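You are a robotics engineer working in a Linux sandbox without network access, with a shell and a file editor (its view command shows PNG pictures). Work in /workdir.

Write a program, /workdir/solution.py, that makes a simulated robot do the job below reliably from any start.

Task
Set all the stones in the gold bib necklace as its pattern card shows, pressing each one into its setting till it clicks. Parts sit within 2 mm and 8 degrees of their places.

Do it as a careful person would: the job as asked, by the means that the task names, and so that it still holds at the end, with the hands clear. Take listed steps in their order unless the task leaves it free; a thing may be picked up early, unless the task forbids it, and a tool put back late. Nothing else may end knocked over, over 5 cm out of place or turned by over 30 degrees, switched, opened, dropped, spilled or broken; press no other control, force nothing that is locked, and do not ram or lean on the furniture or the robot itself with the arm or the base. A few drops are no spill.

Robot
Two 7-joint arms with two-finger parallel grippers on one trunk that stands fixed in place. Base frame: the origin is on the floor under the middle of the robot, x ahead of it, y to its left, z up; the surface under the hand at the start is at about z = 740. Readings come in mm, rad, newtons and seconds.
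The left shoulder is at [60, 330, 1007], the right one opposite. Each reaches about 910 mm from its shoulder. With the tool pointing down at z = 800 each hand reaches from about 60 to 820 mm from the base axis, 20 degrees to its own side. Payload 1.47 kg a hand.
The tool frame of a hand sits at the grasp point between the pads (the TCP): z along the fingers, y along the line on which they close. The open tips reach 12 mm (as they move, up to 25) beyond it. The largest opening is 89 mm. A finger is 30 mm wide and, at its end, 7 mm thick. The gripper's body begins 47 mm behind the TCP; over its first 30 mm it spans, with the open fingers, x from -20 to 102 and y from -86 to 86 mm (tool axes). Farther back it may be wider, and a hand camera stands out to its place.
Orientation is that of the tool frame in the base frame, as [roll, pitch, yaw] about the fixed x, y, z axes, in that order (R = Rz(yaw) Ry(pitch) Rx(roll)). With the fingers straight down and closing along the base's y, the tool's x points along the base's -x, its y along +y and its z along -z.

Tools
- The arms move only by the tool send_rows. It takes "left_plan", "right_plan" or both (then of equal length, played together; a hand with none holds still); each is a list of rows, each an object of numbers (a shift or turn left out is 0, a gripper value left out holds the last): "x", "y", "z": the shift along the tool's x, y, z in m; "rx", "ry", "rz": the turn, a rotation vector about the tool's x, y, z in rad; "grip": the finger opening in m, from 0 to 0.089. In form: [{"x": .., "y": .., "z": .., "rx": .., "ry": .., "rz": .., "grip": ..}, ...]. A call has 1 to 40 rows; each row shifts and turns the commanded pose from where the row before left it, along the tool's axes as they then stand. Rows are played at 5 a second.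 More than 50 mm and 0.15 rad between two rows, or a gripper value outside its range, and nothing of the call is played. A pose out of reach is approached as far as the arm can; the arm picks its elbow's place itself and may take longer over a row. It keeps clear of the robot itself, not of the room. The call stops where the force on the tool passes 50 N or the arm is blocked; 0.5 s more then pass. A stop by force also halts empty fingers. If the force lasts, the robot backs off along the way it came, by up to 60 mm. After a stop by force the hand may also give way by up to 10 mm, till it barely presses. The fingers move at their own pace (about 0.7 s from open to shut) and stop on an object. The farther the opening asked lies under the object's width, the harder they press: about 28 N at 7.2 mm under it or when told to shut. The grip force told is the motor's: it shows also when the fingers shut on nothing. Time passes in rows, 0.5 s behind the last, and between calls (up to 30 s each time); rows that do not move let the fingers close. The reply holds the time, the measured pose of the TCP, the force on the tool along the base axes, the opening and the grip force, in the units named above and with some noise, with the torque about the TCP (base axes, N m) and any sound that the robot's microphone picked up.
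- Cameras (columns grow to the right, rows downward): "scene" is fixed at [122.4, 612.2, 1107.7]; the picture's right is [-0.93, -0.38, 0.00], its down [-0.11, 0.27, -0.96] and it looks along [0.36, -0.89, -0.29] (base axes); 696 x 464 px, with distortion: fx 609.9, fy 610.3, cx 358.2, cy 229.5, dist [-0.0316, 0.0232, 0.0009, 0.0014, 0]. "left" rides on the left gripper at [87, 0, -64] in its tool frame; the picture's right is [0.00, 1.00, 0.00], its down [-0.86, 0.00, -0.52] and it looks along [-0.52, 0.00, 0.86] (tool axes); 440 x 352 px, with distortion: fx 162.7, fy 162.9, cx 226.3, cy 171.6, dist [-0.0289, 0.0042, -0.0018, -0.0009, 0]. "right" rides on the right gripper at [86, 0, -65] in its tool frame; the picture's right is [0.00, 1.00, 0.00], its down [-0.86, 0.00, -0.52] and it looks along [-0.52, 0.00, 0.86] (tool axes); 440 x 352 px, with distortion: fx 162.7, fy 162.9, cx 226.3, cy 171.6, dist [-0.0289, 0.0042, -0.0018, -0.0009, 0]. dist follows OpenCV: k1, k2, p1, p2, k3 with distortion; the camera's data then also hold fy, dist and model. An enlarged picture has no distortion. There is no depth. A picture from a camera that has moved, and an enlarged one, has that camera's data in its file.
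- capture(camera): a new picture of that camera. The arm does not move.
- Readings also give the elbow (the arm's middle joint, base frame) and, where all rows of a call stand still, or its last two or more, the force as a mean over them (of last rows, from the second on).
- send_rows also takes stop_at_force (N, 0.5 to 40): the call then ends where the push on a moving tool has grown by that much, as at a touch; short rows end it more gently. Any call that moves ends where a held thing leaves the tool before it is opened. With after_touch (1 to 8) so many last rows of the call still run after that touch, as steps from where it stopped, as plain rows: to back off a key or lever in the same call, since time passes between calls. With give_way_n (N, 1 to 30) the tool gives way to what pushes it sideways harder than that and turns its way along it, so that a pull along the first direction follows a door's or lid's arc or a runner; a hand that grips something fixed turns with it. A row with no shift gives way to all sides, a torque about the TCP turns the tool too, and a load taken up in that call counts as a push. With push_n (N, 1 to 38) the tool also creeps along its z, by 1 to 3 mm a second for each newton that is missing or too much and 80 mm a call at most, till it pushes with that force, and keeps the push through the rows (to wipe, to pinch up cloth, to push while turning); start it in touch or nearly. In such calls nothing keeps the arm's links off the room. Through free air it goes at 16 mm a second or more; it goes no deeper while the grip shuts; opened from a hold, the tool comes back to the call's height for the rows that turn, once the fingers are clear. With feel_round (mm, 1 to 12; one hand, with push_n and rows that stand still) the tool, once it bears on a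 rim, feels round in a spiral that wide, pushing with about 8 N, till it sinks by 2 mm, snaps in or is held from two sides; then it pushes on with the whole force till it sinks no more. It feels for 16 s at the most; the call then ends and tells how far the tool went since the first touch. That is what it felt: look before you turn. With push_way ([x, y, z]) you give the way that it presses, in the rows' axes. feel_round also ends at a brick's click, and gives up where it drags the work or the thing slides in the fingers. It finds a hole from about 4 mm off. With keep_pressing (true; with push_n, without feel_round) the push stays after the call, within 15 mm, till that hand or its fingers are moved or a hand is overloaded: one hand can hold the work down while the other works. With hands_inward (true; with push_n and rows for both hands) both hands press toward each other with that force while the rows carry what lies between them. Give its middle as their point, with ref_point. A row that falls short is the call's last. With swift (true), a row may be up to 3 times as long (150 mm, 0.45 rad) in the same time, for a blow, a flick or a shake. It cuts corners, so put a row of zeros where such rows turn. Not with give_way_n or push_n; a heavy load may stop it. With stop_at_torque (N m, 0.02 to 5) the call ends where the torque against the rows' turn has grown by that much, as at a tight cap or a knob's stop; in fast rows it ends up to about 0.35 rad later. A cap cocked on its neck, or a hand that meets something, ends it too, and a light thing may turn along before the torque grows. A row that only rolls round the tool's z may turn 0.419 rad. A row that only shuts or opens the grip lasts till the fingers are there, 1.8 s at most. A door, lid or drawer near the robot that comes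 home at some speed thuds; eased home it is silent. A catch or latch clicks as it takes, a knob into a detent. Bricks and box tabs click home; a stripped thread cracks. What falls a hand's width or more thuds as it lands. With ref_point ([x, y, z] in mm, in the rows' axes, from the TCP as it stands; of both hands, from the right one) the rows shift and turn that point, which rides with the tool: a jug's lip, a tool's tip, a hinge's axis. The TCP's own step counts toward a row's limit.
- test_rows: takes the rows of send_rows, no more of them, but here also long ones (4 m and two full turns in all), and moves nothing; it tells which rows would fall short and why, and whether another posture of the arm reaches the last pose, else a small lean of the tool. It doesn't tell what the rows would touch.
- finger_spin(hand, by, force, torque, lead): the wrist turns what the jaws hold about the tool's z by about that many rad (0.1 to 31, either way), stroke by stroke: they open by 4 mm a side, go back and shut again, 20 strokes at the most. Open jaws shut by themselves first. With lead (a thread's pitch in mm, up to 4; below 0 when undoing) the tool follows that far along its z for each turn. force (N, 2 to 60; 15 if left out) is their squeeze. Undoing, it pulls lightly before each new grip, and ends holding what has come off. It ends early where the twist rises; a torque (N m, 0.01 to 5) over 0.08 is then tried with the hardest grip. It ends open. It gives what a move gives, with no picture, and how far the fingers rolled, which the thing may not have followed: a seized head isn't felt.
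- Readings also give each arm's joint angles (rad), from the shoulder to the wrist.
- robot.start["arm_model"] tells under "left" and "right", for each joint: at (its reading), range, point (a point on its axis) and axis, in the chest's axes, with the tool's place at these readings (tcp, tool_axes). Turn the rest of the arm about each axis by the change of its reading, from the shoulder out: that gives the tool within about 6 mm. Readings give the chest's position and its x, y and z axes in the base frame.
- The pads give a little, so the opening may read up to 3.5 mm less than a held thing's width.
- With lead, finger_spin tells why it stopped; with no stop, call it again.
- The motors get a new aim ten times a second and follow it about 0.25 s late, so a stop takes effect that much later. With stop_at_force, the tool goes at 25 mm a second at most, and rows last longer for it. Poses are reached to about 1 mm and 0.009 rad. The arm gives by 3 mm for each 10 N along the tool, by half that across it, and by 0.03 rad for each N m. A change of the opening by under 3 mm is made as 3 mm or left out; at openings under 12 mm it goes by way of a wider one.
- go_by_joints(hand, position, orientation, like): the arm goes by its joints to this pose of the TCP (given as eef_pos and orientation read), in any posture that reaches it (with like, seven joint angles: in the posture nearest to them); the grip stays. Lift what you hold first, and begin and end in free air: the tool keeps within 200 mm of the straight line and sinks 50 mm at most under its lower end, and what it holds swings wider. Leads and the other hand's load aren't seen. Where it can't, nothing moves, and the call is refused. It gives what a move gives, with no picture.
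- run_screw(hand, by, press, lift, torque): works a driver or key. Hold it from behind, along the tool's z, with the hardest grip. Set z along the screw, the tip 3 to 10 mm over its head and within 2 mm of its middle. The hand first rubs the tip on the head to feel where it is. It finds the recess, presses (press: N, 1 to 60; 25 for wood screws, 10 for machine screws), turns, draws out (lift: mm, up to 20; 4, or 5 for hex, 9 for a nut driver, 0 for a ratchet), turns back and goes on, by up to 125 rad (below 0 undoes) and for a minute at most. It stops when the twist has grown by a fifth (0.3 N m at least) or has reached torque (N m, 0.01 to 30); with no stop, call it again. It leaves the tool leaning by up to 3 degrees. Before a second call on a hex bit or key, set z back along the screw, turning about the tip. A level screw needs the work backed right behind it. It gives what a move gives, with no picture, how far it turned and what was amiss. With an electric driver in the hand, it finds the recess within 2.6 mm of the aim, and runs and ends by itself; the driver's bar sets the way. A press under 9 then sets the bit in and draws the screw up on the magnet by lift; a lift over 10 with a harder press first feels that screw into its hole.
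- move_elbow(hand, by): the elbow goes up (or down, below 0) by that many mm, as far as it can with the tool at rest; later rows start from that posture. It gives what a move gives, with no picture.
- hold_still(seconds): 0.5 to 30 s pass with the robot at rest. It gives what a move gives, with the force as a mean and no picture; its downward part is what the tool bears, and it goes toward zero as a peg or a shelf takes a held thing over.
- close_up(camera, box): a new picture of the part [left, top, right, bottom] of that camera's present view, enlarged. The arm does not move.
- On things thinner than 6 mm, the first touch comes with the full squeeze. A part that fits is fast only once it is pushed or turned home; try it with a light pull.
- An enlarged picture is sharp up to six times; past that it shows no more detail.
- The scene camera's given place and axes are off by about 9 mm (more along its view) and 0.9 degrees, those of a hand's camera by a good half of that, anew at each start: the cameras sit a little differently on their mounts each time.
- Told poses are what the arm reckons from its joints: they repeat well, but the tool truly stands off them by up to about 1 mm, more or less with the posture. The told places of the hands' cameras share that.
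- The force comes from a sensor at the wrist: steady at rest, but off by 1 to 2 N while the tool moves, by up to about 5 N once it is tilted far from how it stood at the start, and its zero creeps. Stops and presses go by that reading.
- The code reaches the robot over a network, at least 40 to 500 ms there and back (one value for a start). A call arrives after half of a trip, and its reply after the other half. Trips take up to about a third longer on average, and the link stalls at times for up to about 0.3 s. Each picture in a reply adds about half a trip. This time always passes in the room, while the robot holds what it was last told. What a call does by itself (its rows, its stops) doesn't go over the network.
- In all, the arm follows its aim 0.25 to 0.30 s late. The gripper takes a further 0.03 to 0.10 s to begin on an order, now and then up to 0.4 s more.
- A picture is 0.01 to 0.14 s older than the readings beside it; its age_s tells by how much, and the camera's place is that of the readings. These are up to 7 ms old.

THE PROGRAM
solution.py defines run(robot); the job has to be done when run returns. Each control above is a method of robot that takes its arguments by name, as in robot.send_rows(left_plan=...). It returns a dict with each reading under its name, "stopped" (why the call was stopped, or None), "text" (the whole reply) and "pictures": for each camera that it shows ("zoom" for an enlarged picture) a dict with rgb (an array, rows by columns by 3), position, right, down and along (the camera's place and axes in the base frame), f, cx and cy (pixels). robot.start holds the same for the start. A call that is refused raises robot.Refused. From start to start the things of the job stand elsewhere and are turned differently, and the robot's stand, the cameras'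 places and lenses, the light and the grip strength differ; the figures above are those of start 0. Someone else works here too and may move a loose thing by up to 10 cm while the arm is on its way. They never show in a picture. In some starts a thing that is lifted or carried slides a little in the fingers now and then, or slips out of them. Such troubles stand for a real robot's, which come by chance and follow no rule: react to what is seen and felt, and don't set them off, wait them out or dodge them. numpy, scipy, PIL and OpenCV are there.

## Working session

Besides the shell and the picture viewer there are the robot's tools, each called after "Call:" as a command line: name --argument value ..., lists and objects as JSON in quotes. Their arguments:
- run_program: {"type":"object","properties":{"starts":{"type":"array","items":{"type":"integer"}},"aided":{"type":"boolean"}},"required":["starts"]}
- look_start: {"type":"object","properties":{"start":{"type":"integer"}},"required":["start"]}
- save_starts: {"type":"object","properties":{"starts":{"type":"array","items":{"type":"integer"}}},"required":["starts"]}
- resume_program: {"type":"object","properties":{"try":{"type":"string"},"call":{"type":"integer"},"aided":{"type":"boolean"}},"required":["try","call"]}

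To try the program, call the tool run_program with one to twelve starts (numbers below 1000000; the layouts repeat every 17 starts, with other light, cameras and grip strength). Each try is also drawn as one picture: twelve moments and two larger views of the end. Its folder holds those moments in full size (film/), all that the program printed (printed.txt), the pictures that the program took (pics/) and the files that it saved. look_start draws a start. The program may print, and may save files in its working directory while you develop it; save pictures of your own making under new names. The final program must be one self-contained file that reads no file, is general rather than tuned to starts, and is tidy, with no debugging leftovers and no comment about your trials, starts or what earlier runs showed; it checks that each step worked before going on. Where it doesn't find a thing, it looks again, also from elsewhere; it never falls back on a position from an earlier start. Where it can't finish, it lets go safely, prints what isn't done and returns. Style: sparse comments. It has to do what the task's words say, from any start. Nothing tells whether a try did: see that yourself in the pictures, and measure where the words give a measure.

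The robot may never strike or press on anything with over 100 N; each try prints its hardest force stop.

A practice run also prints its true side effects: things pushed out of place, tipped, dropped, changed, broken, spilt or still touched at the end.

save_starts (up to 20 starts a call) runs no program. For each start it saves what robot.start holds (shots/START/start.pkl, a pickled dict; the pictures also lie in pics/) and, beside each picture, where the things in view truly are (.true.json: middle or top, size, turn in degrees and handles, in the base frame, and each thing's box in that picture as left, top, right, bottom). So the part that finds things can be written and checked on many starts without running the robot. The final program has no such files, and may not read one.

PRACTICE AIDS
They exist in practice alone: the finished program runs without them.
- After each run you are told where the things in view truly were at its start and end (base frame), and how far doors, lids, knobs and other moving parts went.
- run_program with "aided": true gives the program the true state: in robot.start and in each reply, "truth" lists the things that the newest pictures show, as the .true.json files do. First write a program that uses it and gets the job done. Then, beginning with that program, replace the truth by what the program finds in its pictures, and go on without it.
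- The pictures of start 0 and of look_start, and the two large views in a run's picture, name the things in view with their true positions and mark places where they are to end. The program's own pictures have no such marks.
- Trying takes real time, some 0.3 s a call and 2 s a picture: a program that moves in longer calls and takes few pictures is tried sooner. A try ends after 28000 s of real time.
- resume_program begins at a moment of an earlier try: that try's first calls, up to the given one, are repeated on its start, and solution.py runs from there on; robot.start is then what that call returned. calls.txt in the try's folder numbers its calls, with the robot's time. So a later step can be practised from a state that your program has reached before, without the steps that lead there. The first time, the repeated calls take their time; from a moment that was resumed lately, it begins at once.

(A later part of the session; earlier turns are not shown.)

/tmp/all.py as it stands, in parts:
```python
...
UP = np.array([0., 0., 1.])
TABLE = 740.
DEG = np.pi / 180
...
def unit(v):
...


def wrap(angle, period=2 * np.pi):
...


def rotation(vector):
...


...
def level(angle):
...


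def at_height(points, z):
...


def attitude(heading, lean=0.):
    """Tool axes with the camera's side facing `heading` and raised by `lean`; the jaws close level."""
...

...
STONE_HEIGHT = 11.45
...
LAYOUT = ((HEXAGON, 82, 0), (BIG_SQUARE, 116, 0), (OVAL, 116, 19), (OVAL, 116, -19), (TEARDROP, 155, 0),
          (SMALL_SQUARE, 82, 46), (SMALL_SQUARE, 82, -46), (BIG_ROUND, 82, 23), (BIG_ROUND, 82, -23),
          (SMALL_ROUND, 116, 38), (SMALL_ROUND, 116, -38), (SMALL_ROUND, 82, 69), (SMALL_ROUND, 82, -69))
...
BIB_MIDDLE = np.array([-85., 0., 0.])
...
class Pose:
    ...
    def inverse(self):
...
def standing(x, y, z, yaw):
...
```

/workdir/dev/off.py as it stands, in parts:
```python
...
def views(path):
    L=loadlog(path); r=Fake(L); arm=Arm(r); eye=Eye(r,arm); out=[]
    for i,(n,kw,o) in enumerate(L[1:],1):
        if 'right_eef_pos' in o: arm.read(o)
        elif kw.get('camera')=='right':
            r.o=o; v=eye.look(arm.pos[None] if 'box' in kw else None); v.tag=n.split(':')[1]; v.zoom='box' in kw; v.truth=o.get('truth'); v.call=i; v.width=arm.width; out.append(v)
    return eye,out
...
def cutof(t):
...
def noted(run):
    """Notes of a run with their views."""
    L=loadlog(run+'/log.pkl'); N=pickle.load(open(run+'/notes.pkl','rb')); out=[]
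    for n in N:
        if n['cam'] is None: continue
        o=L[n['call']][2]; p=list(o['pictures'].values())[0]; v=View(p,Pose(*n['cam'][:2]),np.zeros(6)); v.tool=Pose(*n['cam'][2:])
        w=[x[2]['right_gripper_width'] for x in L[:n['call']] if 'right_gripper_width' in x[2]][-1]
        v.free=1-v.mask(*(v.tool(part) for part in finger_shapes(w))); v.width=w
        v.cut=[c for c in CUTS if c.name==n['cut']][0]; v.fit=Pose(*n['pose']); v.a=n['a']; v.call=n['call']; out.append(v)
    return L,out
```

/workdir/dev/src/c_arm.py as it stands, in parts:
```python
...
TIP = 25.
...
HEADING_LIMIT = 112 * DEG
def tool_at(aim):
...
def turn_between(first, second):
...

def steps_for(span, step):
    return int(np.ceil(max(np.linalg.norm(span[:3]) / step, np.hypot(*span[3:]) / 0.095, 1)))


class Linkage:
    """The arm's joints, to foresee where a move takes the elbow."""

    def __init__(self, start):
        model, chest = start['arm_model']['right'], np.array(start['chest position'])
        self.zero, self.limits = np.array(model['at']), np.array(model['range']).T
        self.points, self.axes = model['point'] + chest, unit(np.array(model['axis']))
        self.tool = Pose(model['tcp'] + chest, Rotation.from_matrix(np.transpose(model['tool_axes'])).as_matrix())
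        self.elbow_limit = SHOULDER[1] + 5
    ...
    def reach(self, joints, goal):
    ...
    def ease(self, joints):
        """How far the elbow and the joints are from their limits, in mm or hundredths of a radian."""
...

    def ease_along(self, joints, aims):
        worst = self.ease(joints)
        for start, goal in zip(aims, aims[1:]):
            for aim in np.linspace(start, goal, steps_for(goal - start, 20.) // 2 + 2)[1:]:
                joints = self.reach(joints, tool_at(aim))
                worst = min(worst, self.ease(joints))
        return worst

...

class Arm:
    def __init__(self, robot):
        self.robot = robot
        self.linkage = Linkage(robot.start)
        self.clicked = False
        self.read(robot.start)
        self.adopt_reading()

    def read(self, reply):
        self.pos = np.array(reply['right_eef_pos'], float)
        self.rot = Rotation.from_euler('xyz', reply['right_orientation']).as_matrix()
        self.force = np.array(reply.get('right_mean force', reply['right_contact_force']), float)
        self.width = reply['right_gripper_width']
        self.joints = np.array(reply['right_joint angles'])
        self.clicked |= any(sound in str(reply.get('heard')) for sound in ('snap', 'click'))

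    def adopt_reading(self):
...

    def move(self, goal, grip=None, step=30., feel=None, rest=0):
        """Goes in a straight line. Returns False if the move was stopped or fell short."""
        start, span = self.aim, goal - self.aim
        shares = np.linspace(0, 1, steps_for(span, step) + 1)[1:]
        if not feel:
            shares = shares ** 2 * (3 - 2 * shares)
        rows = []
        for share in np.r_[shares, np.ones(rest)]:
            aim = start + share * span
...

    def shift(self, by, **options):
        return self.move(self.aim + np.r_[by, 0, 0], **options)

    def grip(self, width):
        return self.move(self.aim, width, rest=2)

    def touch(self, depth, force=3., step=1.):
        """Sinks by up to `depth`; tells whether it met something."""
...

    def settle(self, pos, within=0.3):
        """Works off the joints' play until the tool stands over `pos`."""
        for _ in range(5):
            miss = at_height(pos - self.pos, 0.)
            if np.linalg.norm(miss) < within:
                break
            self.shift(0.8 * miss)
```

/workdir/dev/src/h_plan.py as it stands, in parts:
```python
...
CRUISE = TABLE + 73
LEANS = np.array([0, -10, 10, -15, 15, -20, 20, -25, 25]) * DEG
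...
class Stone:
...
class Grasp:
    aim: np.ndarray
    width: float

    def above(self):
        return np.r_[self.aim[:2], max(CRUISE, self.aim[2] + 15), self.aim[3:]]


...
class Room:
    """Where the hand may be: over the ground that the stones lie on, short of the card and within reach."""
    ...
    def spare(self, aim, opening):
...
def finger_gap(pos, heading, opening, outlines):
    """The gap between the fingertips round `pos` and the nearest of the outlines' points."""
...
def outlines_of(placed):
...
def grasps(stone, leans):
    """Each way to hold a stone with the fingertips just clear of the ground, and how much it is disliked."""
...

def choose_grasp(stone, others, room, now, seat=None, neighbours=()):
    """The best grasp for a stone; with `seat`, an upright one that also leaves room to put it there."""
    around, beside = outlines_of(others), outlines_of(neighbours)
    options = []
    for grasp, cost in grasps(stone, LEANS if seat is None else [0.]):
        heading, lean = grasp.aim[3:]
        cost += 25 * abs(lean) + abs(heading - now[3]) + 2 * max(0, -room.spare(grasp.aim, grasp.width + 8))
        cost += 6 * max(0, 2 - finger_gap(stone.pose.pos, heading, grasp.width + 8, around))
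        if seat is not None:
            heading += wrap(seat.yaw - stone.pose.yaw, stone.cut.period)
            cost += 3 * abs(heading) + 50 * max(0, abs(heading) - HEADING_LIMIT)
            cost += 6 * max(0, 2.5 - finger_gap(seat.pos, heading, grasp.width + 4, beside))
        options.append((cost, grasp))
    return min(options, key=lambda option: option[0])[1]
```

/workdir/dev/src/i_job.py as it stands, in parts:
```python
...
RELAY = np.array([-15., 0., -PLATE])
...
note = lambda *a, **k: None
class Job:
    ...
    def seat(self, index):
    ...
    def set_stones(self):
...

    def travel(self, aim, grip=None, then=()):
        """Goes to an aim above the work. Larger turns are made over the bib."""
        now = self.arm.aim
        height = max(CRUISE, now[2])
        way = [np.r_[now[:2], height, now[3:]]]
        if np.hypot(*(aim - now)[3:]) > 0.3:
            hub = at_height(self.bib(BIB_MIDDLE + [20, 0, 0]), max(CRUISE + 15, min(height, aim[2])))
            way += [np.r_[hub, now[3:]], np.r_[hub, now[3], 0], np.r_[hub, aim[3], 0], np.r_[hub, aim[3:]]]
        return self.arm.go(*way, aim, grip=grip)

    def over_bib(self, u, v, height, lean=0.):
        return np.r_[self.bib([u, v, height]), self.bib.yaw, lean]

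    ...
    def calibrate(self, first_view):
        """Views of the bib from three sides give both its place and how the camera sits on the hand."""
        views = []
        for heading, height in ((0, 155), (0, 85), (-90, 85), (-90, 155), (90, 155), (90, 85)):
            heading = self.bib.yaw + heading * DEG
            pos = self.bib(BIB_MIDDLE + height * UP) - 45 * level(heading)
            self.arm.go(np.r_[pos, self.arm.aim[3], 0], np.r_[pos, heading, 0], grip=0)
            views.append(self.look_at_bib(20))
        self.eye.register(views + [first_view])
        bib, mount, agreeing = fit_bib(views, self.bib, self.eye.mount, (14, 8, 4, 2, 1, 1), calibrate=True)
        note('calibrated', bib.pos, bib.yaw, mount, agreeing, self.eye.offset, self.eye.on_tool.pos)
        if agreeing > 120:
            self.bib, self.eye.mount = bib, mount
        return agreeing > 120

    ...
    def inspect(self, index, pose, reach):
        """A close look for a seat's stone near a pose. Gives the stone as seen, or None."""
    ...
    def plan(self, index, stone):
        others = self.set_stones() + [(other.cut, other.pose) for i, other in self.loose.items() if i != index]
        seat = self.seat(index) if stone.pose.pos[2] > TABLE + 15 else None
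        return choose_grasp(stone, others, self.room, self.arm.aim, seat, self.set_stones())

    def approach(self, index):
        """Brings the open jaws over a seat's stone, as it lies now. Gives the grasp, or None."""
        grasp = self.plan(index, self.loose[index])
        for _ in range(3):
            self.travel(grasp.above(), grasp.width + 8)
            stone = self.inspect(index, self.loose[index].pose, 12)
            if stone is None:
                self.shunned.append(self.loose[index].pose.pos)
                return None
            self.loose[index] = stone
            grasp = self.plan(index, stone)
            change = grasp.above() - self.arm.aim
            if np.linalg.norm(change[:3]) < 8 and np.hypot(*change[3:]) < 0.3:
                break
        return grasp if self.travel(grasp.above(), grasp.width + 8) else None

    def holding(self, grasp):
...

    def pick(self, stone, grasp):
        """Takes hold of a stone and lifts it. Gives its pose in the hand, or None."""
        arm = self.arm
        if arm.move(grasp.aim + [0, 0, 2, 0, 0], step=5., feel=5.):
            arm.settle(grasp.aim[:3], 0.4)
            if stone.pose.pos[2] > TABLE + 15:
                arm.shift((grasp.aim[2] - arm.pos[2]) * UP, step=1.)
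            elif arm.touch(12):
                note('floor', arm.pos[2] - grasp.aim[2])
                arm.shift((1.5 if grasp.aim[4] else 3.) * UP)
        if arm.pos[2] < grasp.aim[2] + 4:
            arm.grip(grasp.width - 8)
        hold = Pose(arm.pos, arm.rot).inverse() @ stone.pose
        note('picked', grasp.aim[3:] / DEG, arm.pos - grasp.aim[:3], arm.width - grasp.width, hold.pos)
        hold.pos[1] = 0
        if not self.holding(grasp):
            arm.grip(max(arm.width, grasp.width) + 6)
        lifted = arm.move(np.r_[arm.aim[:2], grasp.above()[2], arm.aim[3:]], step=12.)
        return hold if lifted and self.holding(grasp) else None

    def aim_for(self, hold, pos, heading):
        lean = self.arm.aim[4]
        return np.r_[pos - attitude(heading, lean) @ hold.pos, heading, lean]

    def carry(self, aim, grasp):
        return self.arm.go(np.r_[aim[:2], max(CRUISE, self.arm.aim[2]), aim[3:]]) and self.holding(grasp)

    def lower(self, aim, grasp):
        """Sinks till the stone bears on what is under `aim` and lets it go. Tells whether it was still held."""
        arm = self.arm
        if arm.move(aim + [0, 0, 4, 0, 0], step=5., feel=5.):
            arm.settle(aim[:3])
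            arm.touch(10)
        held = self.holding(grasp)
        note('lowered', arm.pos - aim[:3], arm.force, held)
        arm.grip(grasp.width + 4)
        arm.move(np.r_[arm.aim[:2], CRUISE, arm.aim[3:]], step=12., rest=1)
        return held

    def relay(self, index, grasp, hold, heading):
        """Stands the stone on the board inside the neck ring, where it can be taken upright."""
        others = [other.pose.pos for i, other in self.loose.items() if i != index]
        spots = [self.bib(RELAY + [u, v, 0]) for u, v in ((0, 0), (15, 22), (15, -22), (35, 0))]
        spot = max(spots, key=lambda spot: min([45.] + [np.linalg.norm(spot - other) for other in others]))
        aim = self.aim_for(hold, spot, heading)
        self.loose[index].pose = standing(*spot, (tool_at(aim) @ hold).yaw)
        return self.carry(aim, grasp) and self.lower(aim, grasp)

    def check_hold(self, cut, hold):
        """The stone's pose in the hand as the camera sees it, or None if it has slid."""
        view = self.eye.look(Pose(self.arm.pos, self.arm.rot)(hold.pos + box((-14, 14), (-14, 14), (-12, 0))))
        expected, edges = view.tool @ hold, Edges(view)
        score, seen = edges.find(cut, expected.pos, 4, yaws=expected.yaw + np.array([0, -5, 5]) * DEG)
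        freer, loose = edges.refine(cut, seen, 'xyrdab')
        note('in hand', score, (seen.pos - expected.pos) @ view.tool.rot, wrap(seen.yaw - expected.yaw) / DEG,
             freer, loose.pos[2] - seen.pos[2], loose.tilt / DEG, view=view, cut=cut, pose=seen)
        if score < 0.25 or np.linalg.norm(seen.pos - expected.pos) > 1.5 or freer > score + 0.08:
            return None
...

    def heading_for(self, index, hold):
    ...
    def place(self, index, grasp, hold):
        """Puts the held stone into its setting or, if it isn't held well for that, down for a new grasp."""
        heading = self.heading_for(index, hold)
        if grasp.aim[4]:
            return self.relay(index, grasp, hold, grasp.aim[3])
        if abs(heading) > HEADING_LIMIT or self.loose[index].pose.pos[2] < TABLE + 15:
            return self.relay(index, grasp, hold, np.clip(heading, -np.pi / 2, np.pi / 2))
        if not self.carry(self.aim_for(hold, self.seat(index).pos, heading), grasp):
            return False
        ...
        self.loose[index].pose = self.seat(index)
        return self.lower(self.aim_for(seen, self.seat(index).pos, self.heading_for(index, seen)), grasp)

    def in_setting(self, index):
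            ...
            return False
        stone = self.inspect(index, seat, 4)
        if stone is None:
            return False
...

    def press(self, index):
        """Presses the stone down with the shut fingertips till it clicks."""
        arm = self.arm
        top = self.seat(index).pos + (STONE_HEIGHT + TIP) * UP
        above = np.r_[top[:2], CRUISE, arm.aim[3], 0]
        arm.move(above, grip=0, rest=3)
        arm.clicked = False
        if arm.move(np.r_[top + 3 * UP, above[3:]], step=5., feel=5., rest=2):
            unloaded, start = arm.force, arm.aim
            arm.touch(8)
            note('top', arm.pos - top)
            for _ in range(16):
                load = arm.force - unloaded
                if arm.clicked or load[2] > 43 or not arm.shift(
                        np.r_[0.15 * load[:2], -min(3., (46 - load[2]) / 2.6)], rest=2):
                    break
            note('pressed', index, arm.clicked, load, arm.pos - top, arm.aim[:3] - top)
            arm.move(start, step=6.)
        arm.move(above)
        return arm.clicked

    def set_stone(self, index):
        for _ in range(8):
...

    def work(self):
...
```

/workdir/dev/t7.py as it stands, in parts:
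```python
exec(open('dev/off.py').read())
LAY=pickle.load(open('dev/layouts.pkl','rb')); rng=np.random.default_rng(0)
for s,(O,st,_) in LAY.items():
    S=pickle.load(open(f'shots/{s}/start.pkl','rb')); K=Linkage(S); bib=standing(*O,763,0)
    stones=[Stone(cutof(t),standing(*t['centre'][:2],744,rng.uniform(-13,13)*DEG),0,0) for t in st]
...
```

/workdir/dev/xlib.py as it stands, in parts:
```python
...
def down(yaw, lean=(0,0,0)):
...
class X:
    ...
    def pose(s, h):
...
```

View /tmp/m.png

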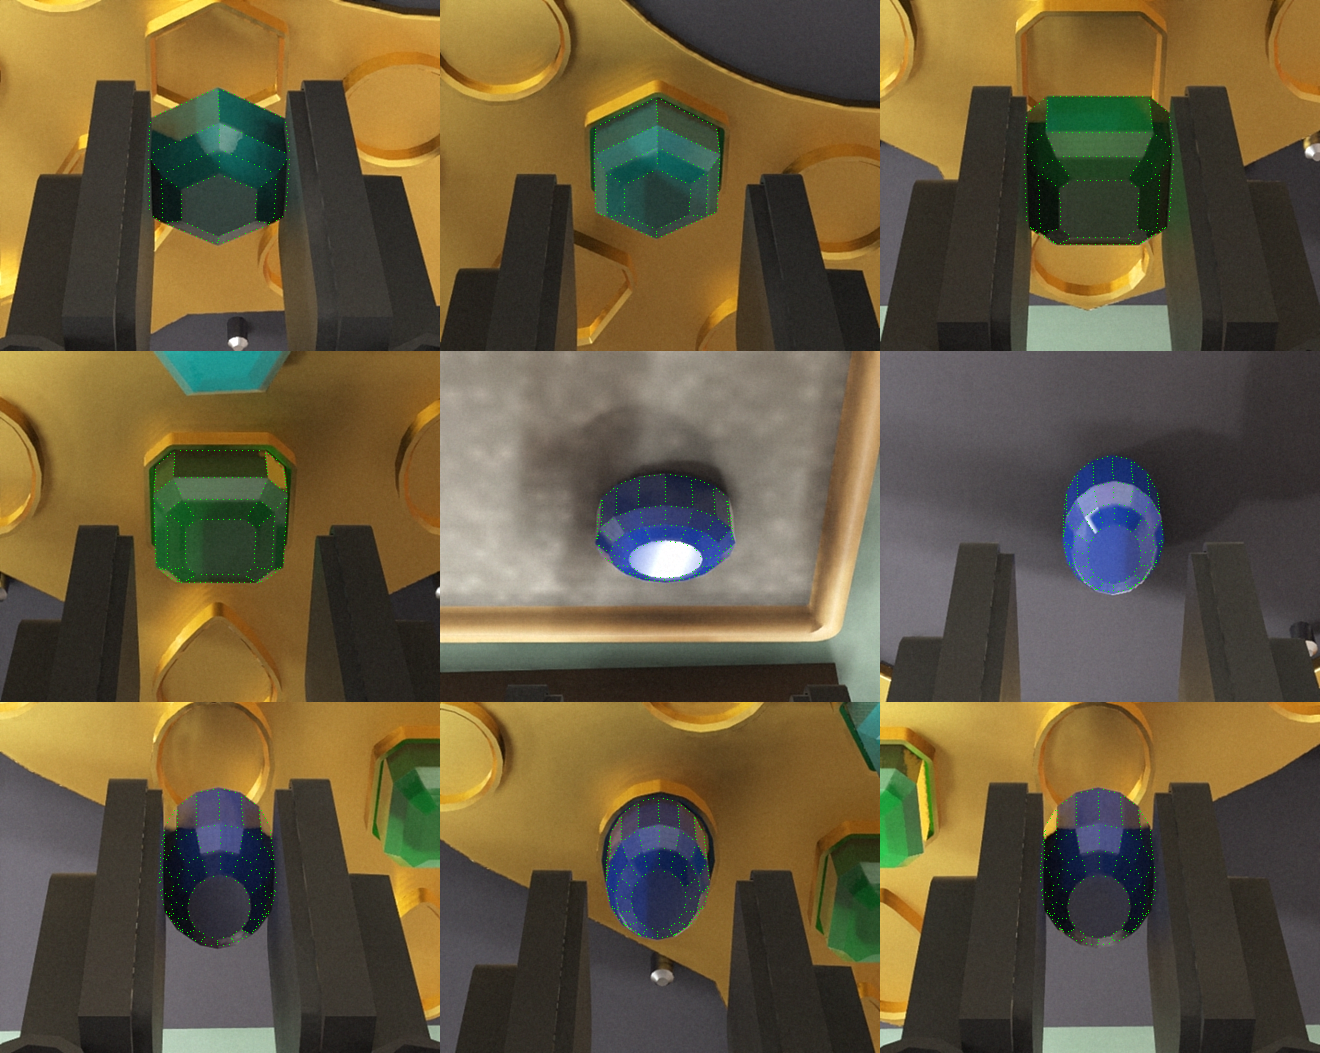

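```bash
cd /workdir; python3 - <<'E'
import pickle
L=pickle.load(open('runs/010_start33/log.pkl','rb'))
print({o['stopped'][:400] for n,kw,o in L if o.get('stopped')}.pop()); print(L[451][2]['text'][:900])
p='dev/src/c_arm.py'; s=open(p).read()
a=s.index('def steps_for'); b=s.index('class Linkage')
s=s[:a]+'''def route(aims, step=30., eased=True):
    """The aims of the rows that lead along straight legs from the first aim to the last."""
    rows = []
    for start, goal in zip(aims, aims[1:]):
        span = goal - start
        rolls_only = not span[:3].any() and not start[4] and not goal[4]
        count = max(np.linalg.norm(span[:3]) / step, np.hypot(*span[3:]) / (0.24 if rolls_only else 0.095))
        shares = np.linspace(0, 1, int(np.ceil(count)) + 1)[1:]
        rows += [start + span * (share ** 2 * (3 - 2 * share) if eased else share) for share in shares]
    return rows


'''+s[b:]
a=s.index('    def ease_along'); b=s.index('class Arm')
s=s[:a]+'''    def easy_rows(self, joints, rows, margin):
        """How many of the rows can be played before the ease falls under the margin."""
        floor = min(margin, self.ease(joints) - 2)
        for count in range(0, len(rows), 2):
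            joints = self.reach(joints, tool_at(rows[min(count + 1, len(rows) - 1)]))
            if self.ease(joints) < floor:
                return count
        return len(rows)

    def swings(self, joints):
        """Runs of postures that swing the elbow round with the tool at rest, the shortest first."""
        tool, jacobian, _ = self.place(joints)
        runs = []
        for sign in (1, -1):
            way, postures = sign * np.linalg.svd(jacobian)[2][-1], [joints]
            for _ in range(14):
                idle = np.linalg.svd(self.place(postures[-1])[1])[2][-1]
                way = idle * np.sign(idle @ way)
                postures.append(self.reach(postures[-1] + 0.2 * way, tool))
                if self.ease(postures[-1]) < min(self.ease(joints), 0) - 4:
                    break
                runs.append(postures[:0:-3][::-1])
        return sorted(runs, key=lambda run: np.abs(run[-1] - joints).sum())

    def prepare(self, joints, rows):
        """The swing to make first, and how many of the rows to play before looking ahead again."""
        count = self.easy_rows(joints, rows, 0)
        if count == len(rows) and self.ease(joints) > -10:
            return [], count
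        runs = self.swings(joints)
        for margin in (20, 0):
            for run in runs:
                if self.ease(run[-1]) > margin and self.easy_rows(run[-1], rows, margin) == len(rows):
                    return run, len(rows)
        if count or not runs:
            return [], count or len(rows)
        count, run = max(((self.easy_rows(run[-1], rows, 0), run) for run in runs), key=lambda pair: pair[0])
        return (run, count) if count else ([], min(4, len(rows)))


'''+s[b:]
a=s.index('    def move(self'); b=s.index('    def shift(self')
s=s[:a]+'''    def play(self, aims, grip=None, feel=None):
        """Sends one row for each aim. Returns False if the arm was stopped or fell short."""
        rows, start = [], self.aim
        for aim in aims:
            rot = attitude(*aim[3:])
            change = np.r_[self.aim_rot.T @ (aim - self.aim)[:3] / 1000, turn_between(self.aim_rot, rot)]
            rows.append(dict(zip(('x', 'y', 'z', 'rx', 'ry', 'rz'), change.round(7).tolist())))
            if grip is not None:
                rows[-1]['grip'] = float(np.clip(grip, 0, 88)) / 1000
            self.aim, self.aim_rot = aim, rot
        options = {'stop_at_force': feel} if feel else {}
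        for first in range(0, len(rows), 40):
            reply = self.robot.send_rows(right_plan=rows[first:first + 40], **options)
            self.read(reply)
            if reply['stopped']:
                break
        span = self.aim - start
        if reply['stopped'] and "row's line" in reply['stopped'] and np.abs(span[3:]).max() < 0.02:
            way = unit(span[:3])
            self.aim = np.r_[start[:3] + way * (way @ (self.pos - start[:3])), self.aim[3:]]
        elif reply['stopped'] or (not self.pressing and (np.linalg.norm(self.pos - self.aim[:3]) > 5 or
                                                        np.linalg.norm(turn_between(self.rot, self.aim_rot)) > 0.05)):
            self.adopt_reading()
        else:
            return True
        return False

    def move(self, goal, grip=None, step=30., feel=None, rest=0):
        return self.play(route([self.aim, goal], step, not feel) + [goal] * rest or [goal], grip, feel)

    def go(self, *aims, grip=None):
        """Goes through free air along the aims, with the elbow kept in."""
        rows = route([self.aim, *aims]) + [aims[-1]]
        while rows:
            swing, count = self.linkage.prepare(self.joints, rows)
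            for posture in swing:
                try:
                    self.read(self.robot.go_by_joints(
                        hand='right', position=self.aim[:3].tolist(), like=posture.tolist(),
                        orientation=Rotation.from_matrix(self.aim_rot).as_euler('xyz').tolist()))
                except self.robot.Refused:
                    break
            if not self.play(rows[:count], grip):
                return False
            rows = rows[count:]
        return True

'''+s[b:]
s=s.replace("        self.clicked = False\n        self.read","        self.clicked = self.pressing = False\n        self.read")
s=s.replace("def settle(self, pos, within=0.3):","def settle(self, pos, within=0.45):").replace("for _ in range(5):\n            miss","for _ in range(3):\n            miss")
s=s.replace("self.move(self.aim, width, rest=2)","self.move(self.aim, width, rest=1)")
open(p,'w').write(s)

p='dev/src/h_plan.py'; s=open(p).read()
s=s.replace("    width: float\n\n    def above","    width: float\n    final: bool = False\n\n    def above")
a=s.index('def choose_grasp')
s=s[:a]+'''def choose_grasp(stone, others, room, now, seat, neighbours):
    """The best grasp for a stone. It is final if the stone can go to its seat without being put down."""
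    around, beside = outlines_of(others), outlines_of(neighbours)
    on_board = stone.pose.pos[2] > TABLE + 15
    options = []
    for grasp, cost in grasps(stone, [0.] if on_board else LEANS):
        heading, lean = grasp.aim[3:]
        cost += 25 * abs(lean) + abs(heading - now[3]) + 2 * max(0, -room.spare(grasp.aim, grasp.width + 8))
        cost += 6 * max(0, 2 - finger_gap(stone.pose.pos, heading, grasp.width + 8, around))
        heading += wrap(seat.yaw - stone.pose.yaw, stone.cut.period)
        direct = 3 * abs(heading) + 6 * max(0, 2.5 - finger_gap(seat.pos, heading, grasp.width + 4, beside))
        detour = 100 + 10 * abs(heading) if on_board else 6
        grasp.final = not lean and abs(heading) < HEADING_LIMIT and direct < detour
        options.append((cost + (direct if grasp.final else detour), grasp))
    return min(options, key=lambda option: option[0])[1]
'''
open(p,'w').write(s)

p='dev/src/i_job.py'; s=open(p).read()
a=s.index('    def travel('); b=s.index('    def over_bib')
s=s[:a]+'''    def travel(self, aim, grip=None):
        """Goes to an aim above the work. Larger turns are made upright and over the bib."""
        now = self.arm.aim
        way = [np.r_[now[:2], max(CRUISE, now[2]), now[3:]]]
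        if abs(aim[3] - now[3]) > 0.3:
            local = np.clip(self.bib.inverse()(now[:3]), [-130, -60, 0], [-15, 60, 200])
            hub = at_height(self.bib(local), max(CRUISE, min(now[2], aim[2])))
            way += [np.r_[hub, now[3], 0], np.r_[hub, aim[3], 0]]
        return self.arm.go(*way, aim, grip=grip)

'''+s[b:]
s=s.replace("""        seat = self.seat(index) if stone.pose.pos[2] > TABLE + 15 else None
        return choose_grasp(stone, others, self.room, self.arm.aim, seat, self.set_stones())""","""        return choose_grasp(stone, others, self.room, self.arm.aim, self.seat(index), self.set_stones())""")
a=s.index('    def pick('); b=s.index('    def aim_for')
s=s[:a]+'''    def pick(self, stone, grasp):
        """Takes hold of a stone and lifts it. Gives its pose in the hand, or None."""
        arm = self.arm
        if stone.pose.pos[2] > TABLE + 15:
            arm.move(grasp.aim, step=5., feel=5.)
        elif arm.move(grasp.aim + [0, 0, 1, 0, 0], step=5., feel=5.) and arm.touch(10):
            note('floor', arm.pos[2] - grasp.aim[2])
            arm.shift((1.5 if grasp.aim[4] else 3.) * UP)
        if arm.pos[2] < grasp.aim[2] + 4:
            arm.grip(grasp.width - 8)
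        hold = Pose(arm.pos, arm.rot).inverse() @ stone.pose
        note('picked', grasp.aim[3:] / DEG, arm.pos - grasp.aim[:3], arm.width - grasp.width, hold.pos)
        hold.pos[1] = 0
        if self.holding(grasp):
            return hold
        self.let_go(grasp, 8)
        return None

    def let_go(self, grasp, play):
        self.arm.grip(max(self.arm.width, grasp.width) + play)

'''+s[b:]
s=s.replace("return self.arm.go(np.r_[aim[:2], max(CRUISE, self.arm.aim[2]), aim[3:]]) and self.holding(grasp)","return self.travel(np.r_[aim[:2], CRUISE, aim[3:]]) and self.holding(grasp)")
a=s.index('    def lower('); b=s.index('    def relay')
s=s[:a]+'''    def lower(self, aim, grasp, exact=False):
        """Sinks till the stone bears on what is under `aim` and lets it go. Tells whether it was still held."""
        arm = self.arm
        if arm.move(aim + [0, 0, 4, 0, 0], step=5., feel=5.):
            if exact:
                arm.settle(aim[:3])
            arm.touch(12)
        held = self.holding(grasp)
        note('lowered', arm.pos - aim[:3], exact, held)
        self.let_go(grasp, 4)
        return held

'''+s[b:]
s=s.replace("""        if grasp.aim[4]:
            return self.relay(index, grasp, hold, grasp.aim[3])
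        if abs(heading) > HEADING_LIMIT or self.loose[index].pose.pos[2] < TABLE + 15:
            return self.relay(index, grasp, hold, np.clip(heading, -np.pi / 2, np.pi / 2))
""","""        if not grasp.final:
            return self.relay(index, grasp, hold, grasp.aim[3] if grasp.aim[4] else np.clip(heading, -1.8, 1.8))
""")
s=s.replace("self.heading_for(index, seen)), grasp)","self.heading_for(index, seen)), grasp, exact=True)")
s=s.replace("""        stone = self.inspect(index, seat, 4)
""","""        self.travel(np.r_[self.arm.aim[:2], CRUISE, self.arm.aim[3:]])
        stone = self.inspect(index, seat, 4)
""")
a=s.index('    def press('); b=s.index('    def set_stone(')
s=s[:a]+'''    def press(self, index):
        """Presses the stone down with the shut fingertips till it clicks."""
        arm = self.arm
        top = np.r_[self.seat(index).pos + (STONE_HEIGHT + TIP) * UP, arm.aim[3], 0]
        arm.move(np.r_[top[:2], CRUISE, top[3:]], grip=0, rest=1)
        arm.clicked = False
        if arm.move(top + [0, 0, 3, 0, 0], step=5., feel=5., rest=2):
            unloaded, start, sink = arm.force, arm.aim, 7.
            arm.pressing = True
            for _ in range(16):
                load = arm.force - unloaded
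                if arm.clicked or load[2] > 43 or not arm.shift(np.r_[0.3 * load[:2], -sink], step=2., rest=2):
                    break
                sink = np.clip((46 - (arm.force - unloaded)[2]) / 3.5, 1., 4.)
                note('  load', arm.force - unloaded, arm.pos - top[:3], arm.aim[:3] - top[:3])
            note('pressed', index, arm.clicked)
            arm.pressing = False
            arm.move(start + [0, 0, 2, 0, 0], step=6.)
        return arm.clicked

'''+s[b:]
s=s.replace("self.arm.go(np.r_[pos, self.arm.aim[3], 0], np.r_[pos, heading, 0], grip=0)","self.arm.go(np.r_[pos, self.arm.aim[3], 0], np.r_[pos, heading, 0], grip=0)")
s=s.replace("if score < 0.25 or np.linalg.norm(seen.pos - expected.pos) > 1.5 or freer > score + 0.08:","if score < 0.22 or np.linalg.norm(seen.pos - expected.pos) > 1.5 or (\n                freer > score + 0.04 and (loose.tilt > 4 * DEG or abs(loose.pos[2] - seen.pos[2]) > 3)):")
open(p,'w').write(s)
E
cat > dev/fake.py <<'E'
"""Kinematic dry run: elbow and reach for every layout."""
exec(open('dev/off.py').read())
LAY=pickle.load(open('dev/layouts.pkl','rb'))
class Dry:
    class Refused(Exception): pass
    def __init__(s,S):
        s.start=S; s.K=Linkage(S); s.q=np.array(S['right_joint angles']); s.T=s.K.place(s.q)[0]; s.w=88; s.E=[]; s.n=0; s.t=0; s.sw=0; s.miss=0; s.J=9
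    def reply(s):
        T,_,e=s.K.place(s.q); s.n+=1; s.t+=.8
        return {'right_eef_pos':T.pos,'right_orientation':Rotation.from_matrix(T.rot).as_euler('xyz'),'right_contact_force':[0,0,0],'right_gripper_width':s.w,'right_joint angles':s.q,'stopped':None}
    def send_rows(s,right_plan=(),**k):
        for r in right_plan:
            sh=np.array([r[a]*1000 for a in 'xyz']); tw=np.array([r[a] for a in('rx','ry','rz')])
            assert np.linalg.norm(sh)<50 and np.linalg.norm(tw)<(.15 if sh.any() or tw[:2].any() else .419),r
            s.T=s.T@Pose(sh,rotation(tw)); s.q=s.K.reach(s.K.reach(s.q,s.T),s.T); T,_,e=s.K.place(s.q); s.E.append(e); s.t+=.2
            s.miss=max(s.miss,np.linalg.norm(T.pos-s.T.pos)); s.J=min(s.J,np.minimum(s.q-s.K.limits[0],s.K.limits[1]-s.q).min())
        return s.reply()
    def go_by_joints(s,like,**k): s.q=np.array(like); s.sw+=1; return s.reply()
for s in map(int,sys.argv[1:] or range(17)):
    O,st,_=LAY[s]; rng=np.random.default_rng(s); t0=time.time()
    r=Dry(pickle.load(open(f'shots/{s}/start.pkl','rb'))); job=Job(r); arm=job.arm; job.bib=bib=standing(*O,763,0)
    pos=(440,-200,1050); arm.go(np.r_[pos,0.85*arm.aim[3],0],np.r_[pos,0,0],np.r_[pos,0,30*DEG])
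    for heading,height in ((0,155),(0,85),(-90,85),(-90,155),(90,155),(90,85)):
        heading*=DEG; pos=bib(BIB_MIDDLE+height*UP)-45*level(heading); arm.go(np.r_[pos,arm.aim[3],0],np.r_[pos,heading,0])
    job.travel(job.over_bib(15,0,357,45*DEG)); job.travel(job.over_bib(-130,0,257,31*DEG)); e0=np.array(r.E)[:,1].min(); r.E=[]
    left=[Stone(cutof(t),standing(*t['centre'][:2],744,rng.uniform(-4,4)*DEG),0,0) for t in st]
    for i,(c,*_) in enumerate(LAYOUT): k=[a.cut for a in left].index(c); job.loose[i]=left.pop(k)
    job.room=Room(bib,job.loose.values()); arm.linkage.elbow_limit=min(-325,job.room.right+135); H=[]
    for i in range(13):
        while True:
            g=job.plan(i,job.loose[i]); job.travel(g.above()); arm.move(g.aim); hold=tool_at(g.aim).inverse()@job.loose[i].pose
            if g.final: break
            aim=job.aim_for(hold,bib(RELAY),g.aim[3]); job.carry(aim,g); arm.move(aim); job.loose[i].pose=standing(*bib(RELAY),job.loose[i].pose.yaw)
        aim=job.aim_for(hold,job.seat(i).pos,job.heading_for(i,hold)); job.carry(aim,g); arm.move(aim)
        H.append(f"{aim[3]/DEG:.0f}/{min(99,finger_gap(job.seat(i).pos,aim[3],g.width+4,outlines_of(job.set_stones()))):.0f}"); job.todo.remove(i); del job.loose[i]
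    E=np.array(r.E)
    print(s,O,'wall-limit',O[1]-315+128,'elbow',e0.round(),E[:,1].min().round(),E[:,1].max().round(),'z',E[:,2].min().round(),'swings',r.sw,'miss',round(r.miss,1),'J',round(r.J,2),'cpu',round(time.time()-t0),' '.join(H))
E
python3 dev/fake.py
```

```text
stopped in row 8 (right hand): the force on the tool changed by as much as was asked; the commanded pose now lies on the row's line, as far along as the tool got
clock: 527.1
left_eef_pos: [329.1, 309.9, 1120.4]
left_orientation: [-3.141, 0.002, -3.141]
left_contact_force: [-0.1, -0.1, -0.3]
left_mean force: [0.03, -0.14, -0.42]
left_torque: [0.02, 0.0, -0.01]
left_gripper_width: 88.8
left_gripper_force: 0.0
left_joint angles: [0.342, -0.689, -0.162, 2.183, -0.105, 1.641, -2.932]
left_elbow: [-75.0, 387.2, 1266.1]
right_eef_pos: [649.6, -223.5, 799.5]
right_orientation: [-3.138, -0.021, -0.014]
right_contact_force: [-5.7, -1.2, 27.2]
right_mean force: [-6.37, -1.33, 27.82]
right_torque: [-0.03, 0.16, 0.01]
right_gripper_width: 0.0
right_gripper_force: 21.9
right_joint angles: [0.321, 0.625, -0.169, 1.684, 0.134, 0.824, 0.108]
right_elbow: [265.0, -271.1, 1215.0]
right joints allow a turn about the tool's z of: [3.316, -3.84]
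chest position: [-0.8, 0.2, 1006.8]
chest axes: [[1.0, 0.0, 0.0007], [0.0, 1.0, -0.0002], [-0.0007, 0.0002, 1.0]]
heard: sn
0 [ 520 -175] wall-limit -362 elbow -324.0 -399.0 -118.0 z 1208.0 swings 21 miss 0.8 J -5.59 cpu 4 30/99 -0/8 -0/10 -0/10 -0/13 -0/26 -0/26 -11/2 11/2 11/5 -11/5 11/6 -11/6
1 [ 720 -175] wall-limit -362 elbow -307.0 -273.0 -131.0 z 1076.0 swings 3 miss 0.0 J 0.11 cpu 3 30/99 -0/8 -0/10 -0/10 -0/13 -0/26 -0/26 -11/2 11/2 11/5 -11/5 11/6 -11/6
2 [ 720 -175] wall-limit -362 elbow -302.0 -283.0 -111.0 z 1063.0 swings 5 miss 0.0 J -0.02 cpu 2 30/99 -0/8 -0/10 -0/10 -0/13 -0/26 -0/26 -11/2 11/2 11/5 -11/5 11/6 -11/6
3 [ 620 -275] wall-limit -462 elbow -313.0 -294.0 -113.0 z 1171.0 swings 2 miss 0.0 J 0.44 cpu 2 30/99 -0/8 -0/10 -0/10 -0/13 -0/26 -0/26 -11/2 11/2 11/5 -11/5 11/6 -11/6
4 [ 720 -175] wall-limit -362 elbow -320.0 -284.0 -128.0 z 1061.0 swings 3 miss 0.0 J 0.1 cpu 2 30/99 -0/8 -0/10 -0/10 -0/13 -0/26 -0/26 -11/2 11/2 11/5 -11/5 11/6 -11/6
5 [ 720 -175] wall-limit -362 elbow -280.0 -274.0 -122.0 z 1087.0 swings 2 miss 0.0 J 0.22 cpu 3 30/99 -0/8 -0/10 -0/10 -0/13 -0/26 -0/26 -11/2 11/2 11/5 -11/5 11/6 -11/6
6 [ 720 -275] wall-limit -462 elbow -286.0 -308.0 -131.0 z 1118.0 swings 3 miss 0.0 J 0.09 cpu 2 30/99 -0/8 -0/10 -0/10 -0/13 -0/26 -0/26 -11/2 11/2 11/5 -11/5 11/6 -11/6
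7 [ 720 -275] wall-limit -462 elbow -291.0 -267.0 -116.0 z 1098.0 swings 2 miss 0.0 J 0.28 cpu 2 30/99 0/8 0/10 0/10 0/13 0/26 0/26 -11/2 11/2 11/5 -11/5 11/6 -11/6
8 [ 620 -175] wall-limit -362 elbow -325.0 -310.0 -134.0 z 1147.0 swings 8 miss 0.0 J 0.41 cpu 3 30/99 0/8 0/10 0/10 0/13 0/26 0/26 -11/2 11/2 11/5 -11/5 11/6 -11/6
9 [ 670 -225] wall-limit -412 elbow -288.0 -288.0 -128.0 z 1139.0 swings 3 miss 0.0 J 0.28 cpu 3 30/99 0/8 0/10 0/10 0/13 0/26 0/26 -11/2 11/2 11/5 -11/5 11/6 -11/6
10 [ 670 -175] wall-limit -362 elbow -296.0 -324.0 -118.0 z 1130.0 swings 4 miss 0.0 J 0.13 cpu 3 30/99 0/8 0/10 0/10 0/13 0/26 0/26 -11/2 11/2 11/5 -11/5 11/6 -11/6
11 [ 670 -175] wall-limit -362 elbow -295.0 -292.0 -112.0 z 1130.0 swings 4 miss 0.0 J 0.13 cpu 3 30/99 -0/8 -0/10 -0/10 -0/13 -0/26 -0/26 -11/2 11/2 11/5 -11/5 11/6 -11/6
12 [ 720 -175] wall-limit -362 elbow -273.0 -267.0 -125.0 z 1055.0 swings 2 miss 0.0 J 0.22 cpu 3 30/99 -0/8 -0/10 -0/10 -0/13 -0/26 -0/26 -11/2 11/2 11/5 -11/5 11/6 -11/6
13 [ 670 -225] wall-limit -412 elbow -294.0 -301.0 -116.0 z 1135.0 swings 3 miss 0.0 J 0.25 cpu 3 30/99 0/8 0/10 0/10 0/13 0/26 0/26 -11/2 11/2 11/5 -11/5 11/6 -11/6
14 [ 670 -275] wall-limit -462 elbow -281.0 -325.0 -120.0 z 1146.0 swings 2 miss 0.0 J 0.41 cpu 2 30/99 0/8 0/10 0/10 0/13 0/26 0/26 -11/2 11/2 11/5 -11/5 11/6 -11/6
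15 [ 520 -175] wall-limit -362 elbow -318.0 -379.0 -128.0 z 1206.0 swings 15 miss 6.2 J 0.12 cpu 2 30/99 -0/8 -0/10 -0/10 -0/13 -0/26 -0/26 -11/2 11/2 11/5 -11/5 11/6 -11/6
16 [ 770 -225] wall-limit -412 elbow -284.0 -372.0 -124.0 z 776.0 swings 45 miss 50.7 J -6.8 cpu 4 30/99 0/8 0/10 0/10 0/13 0/26 -0/26 -11/2 11/2 11/5 -11/5 11/6 -11/6
```

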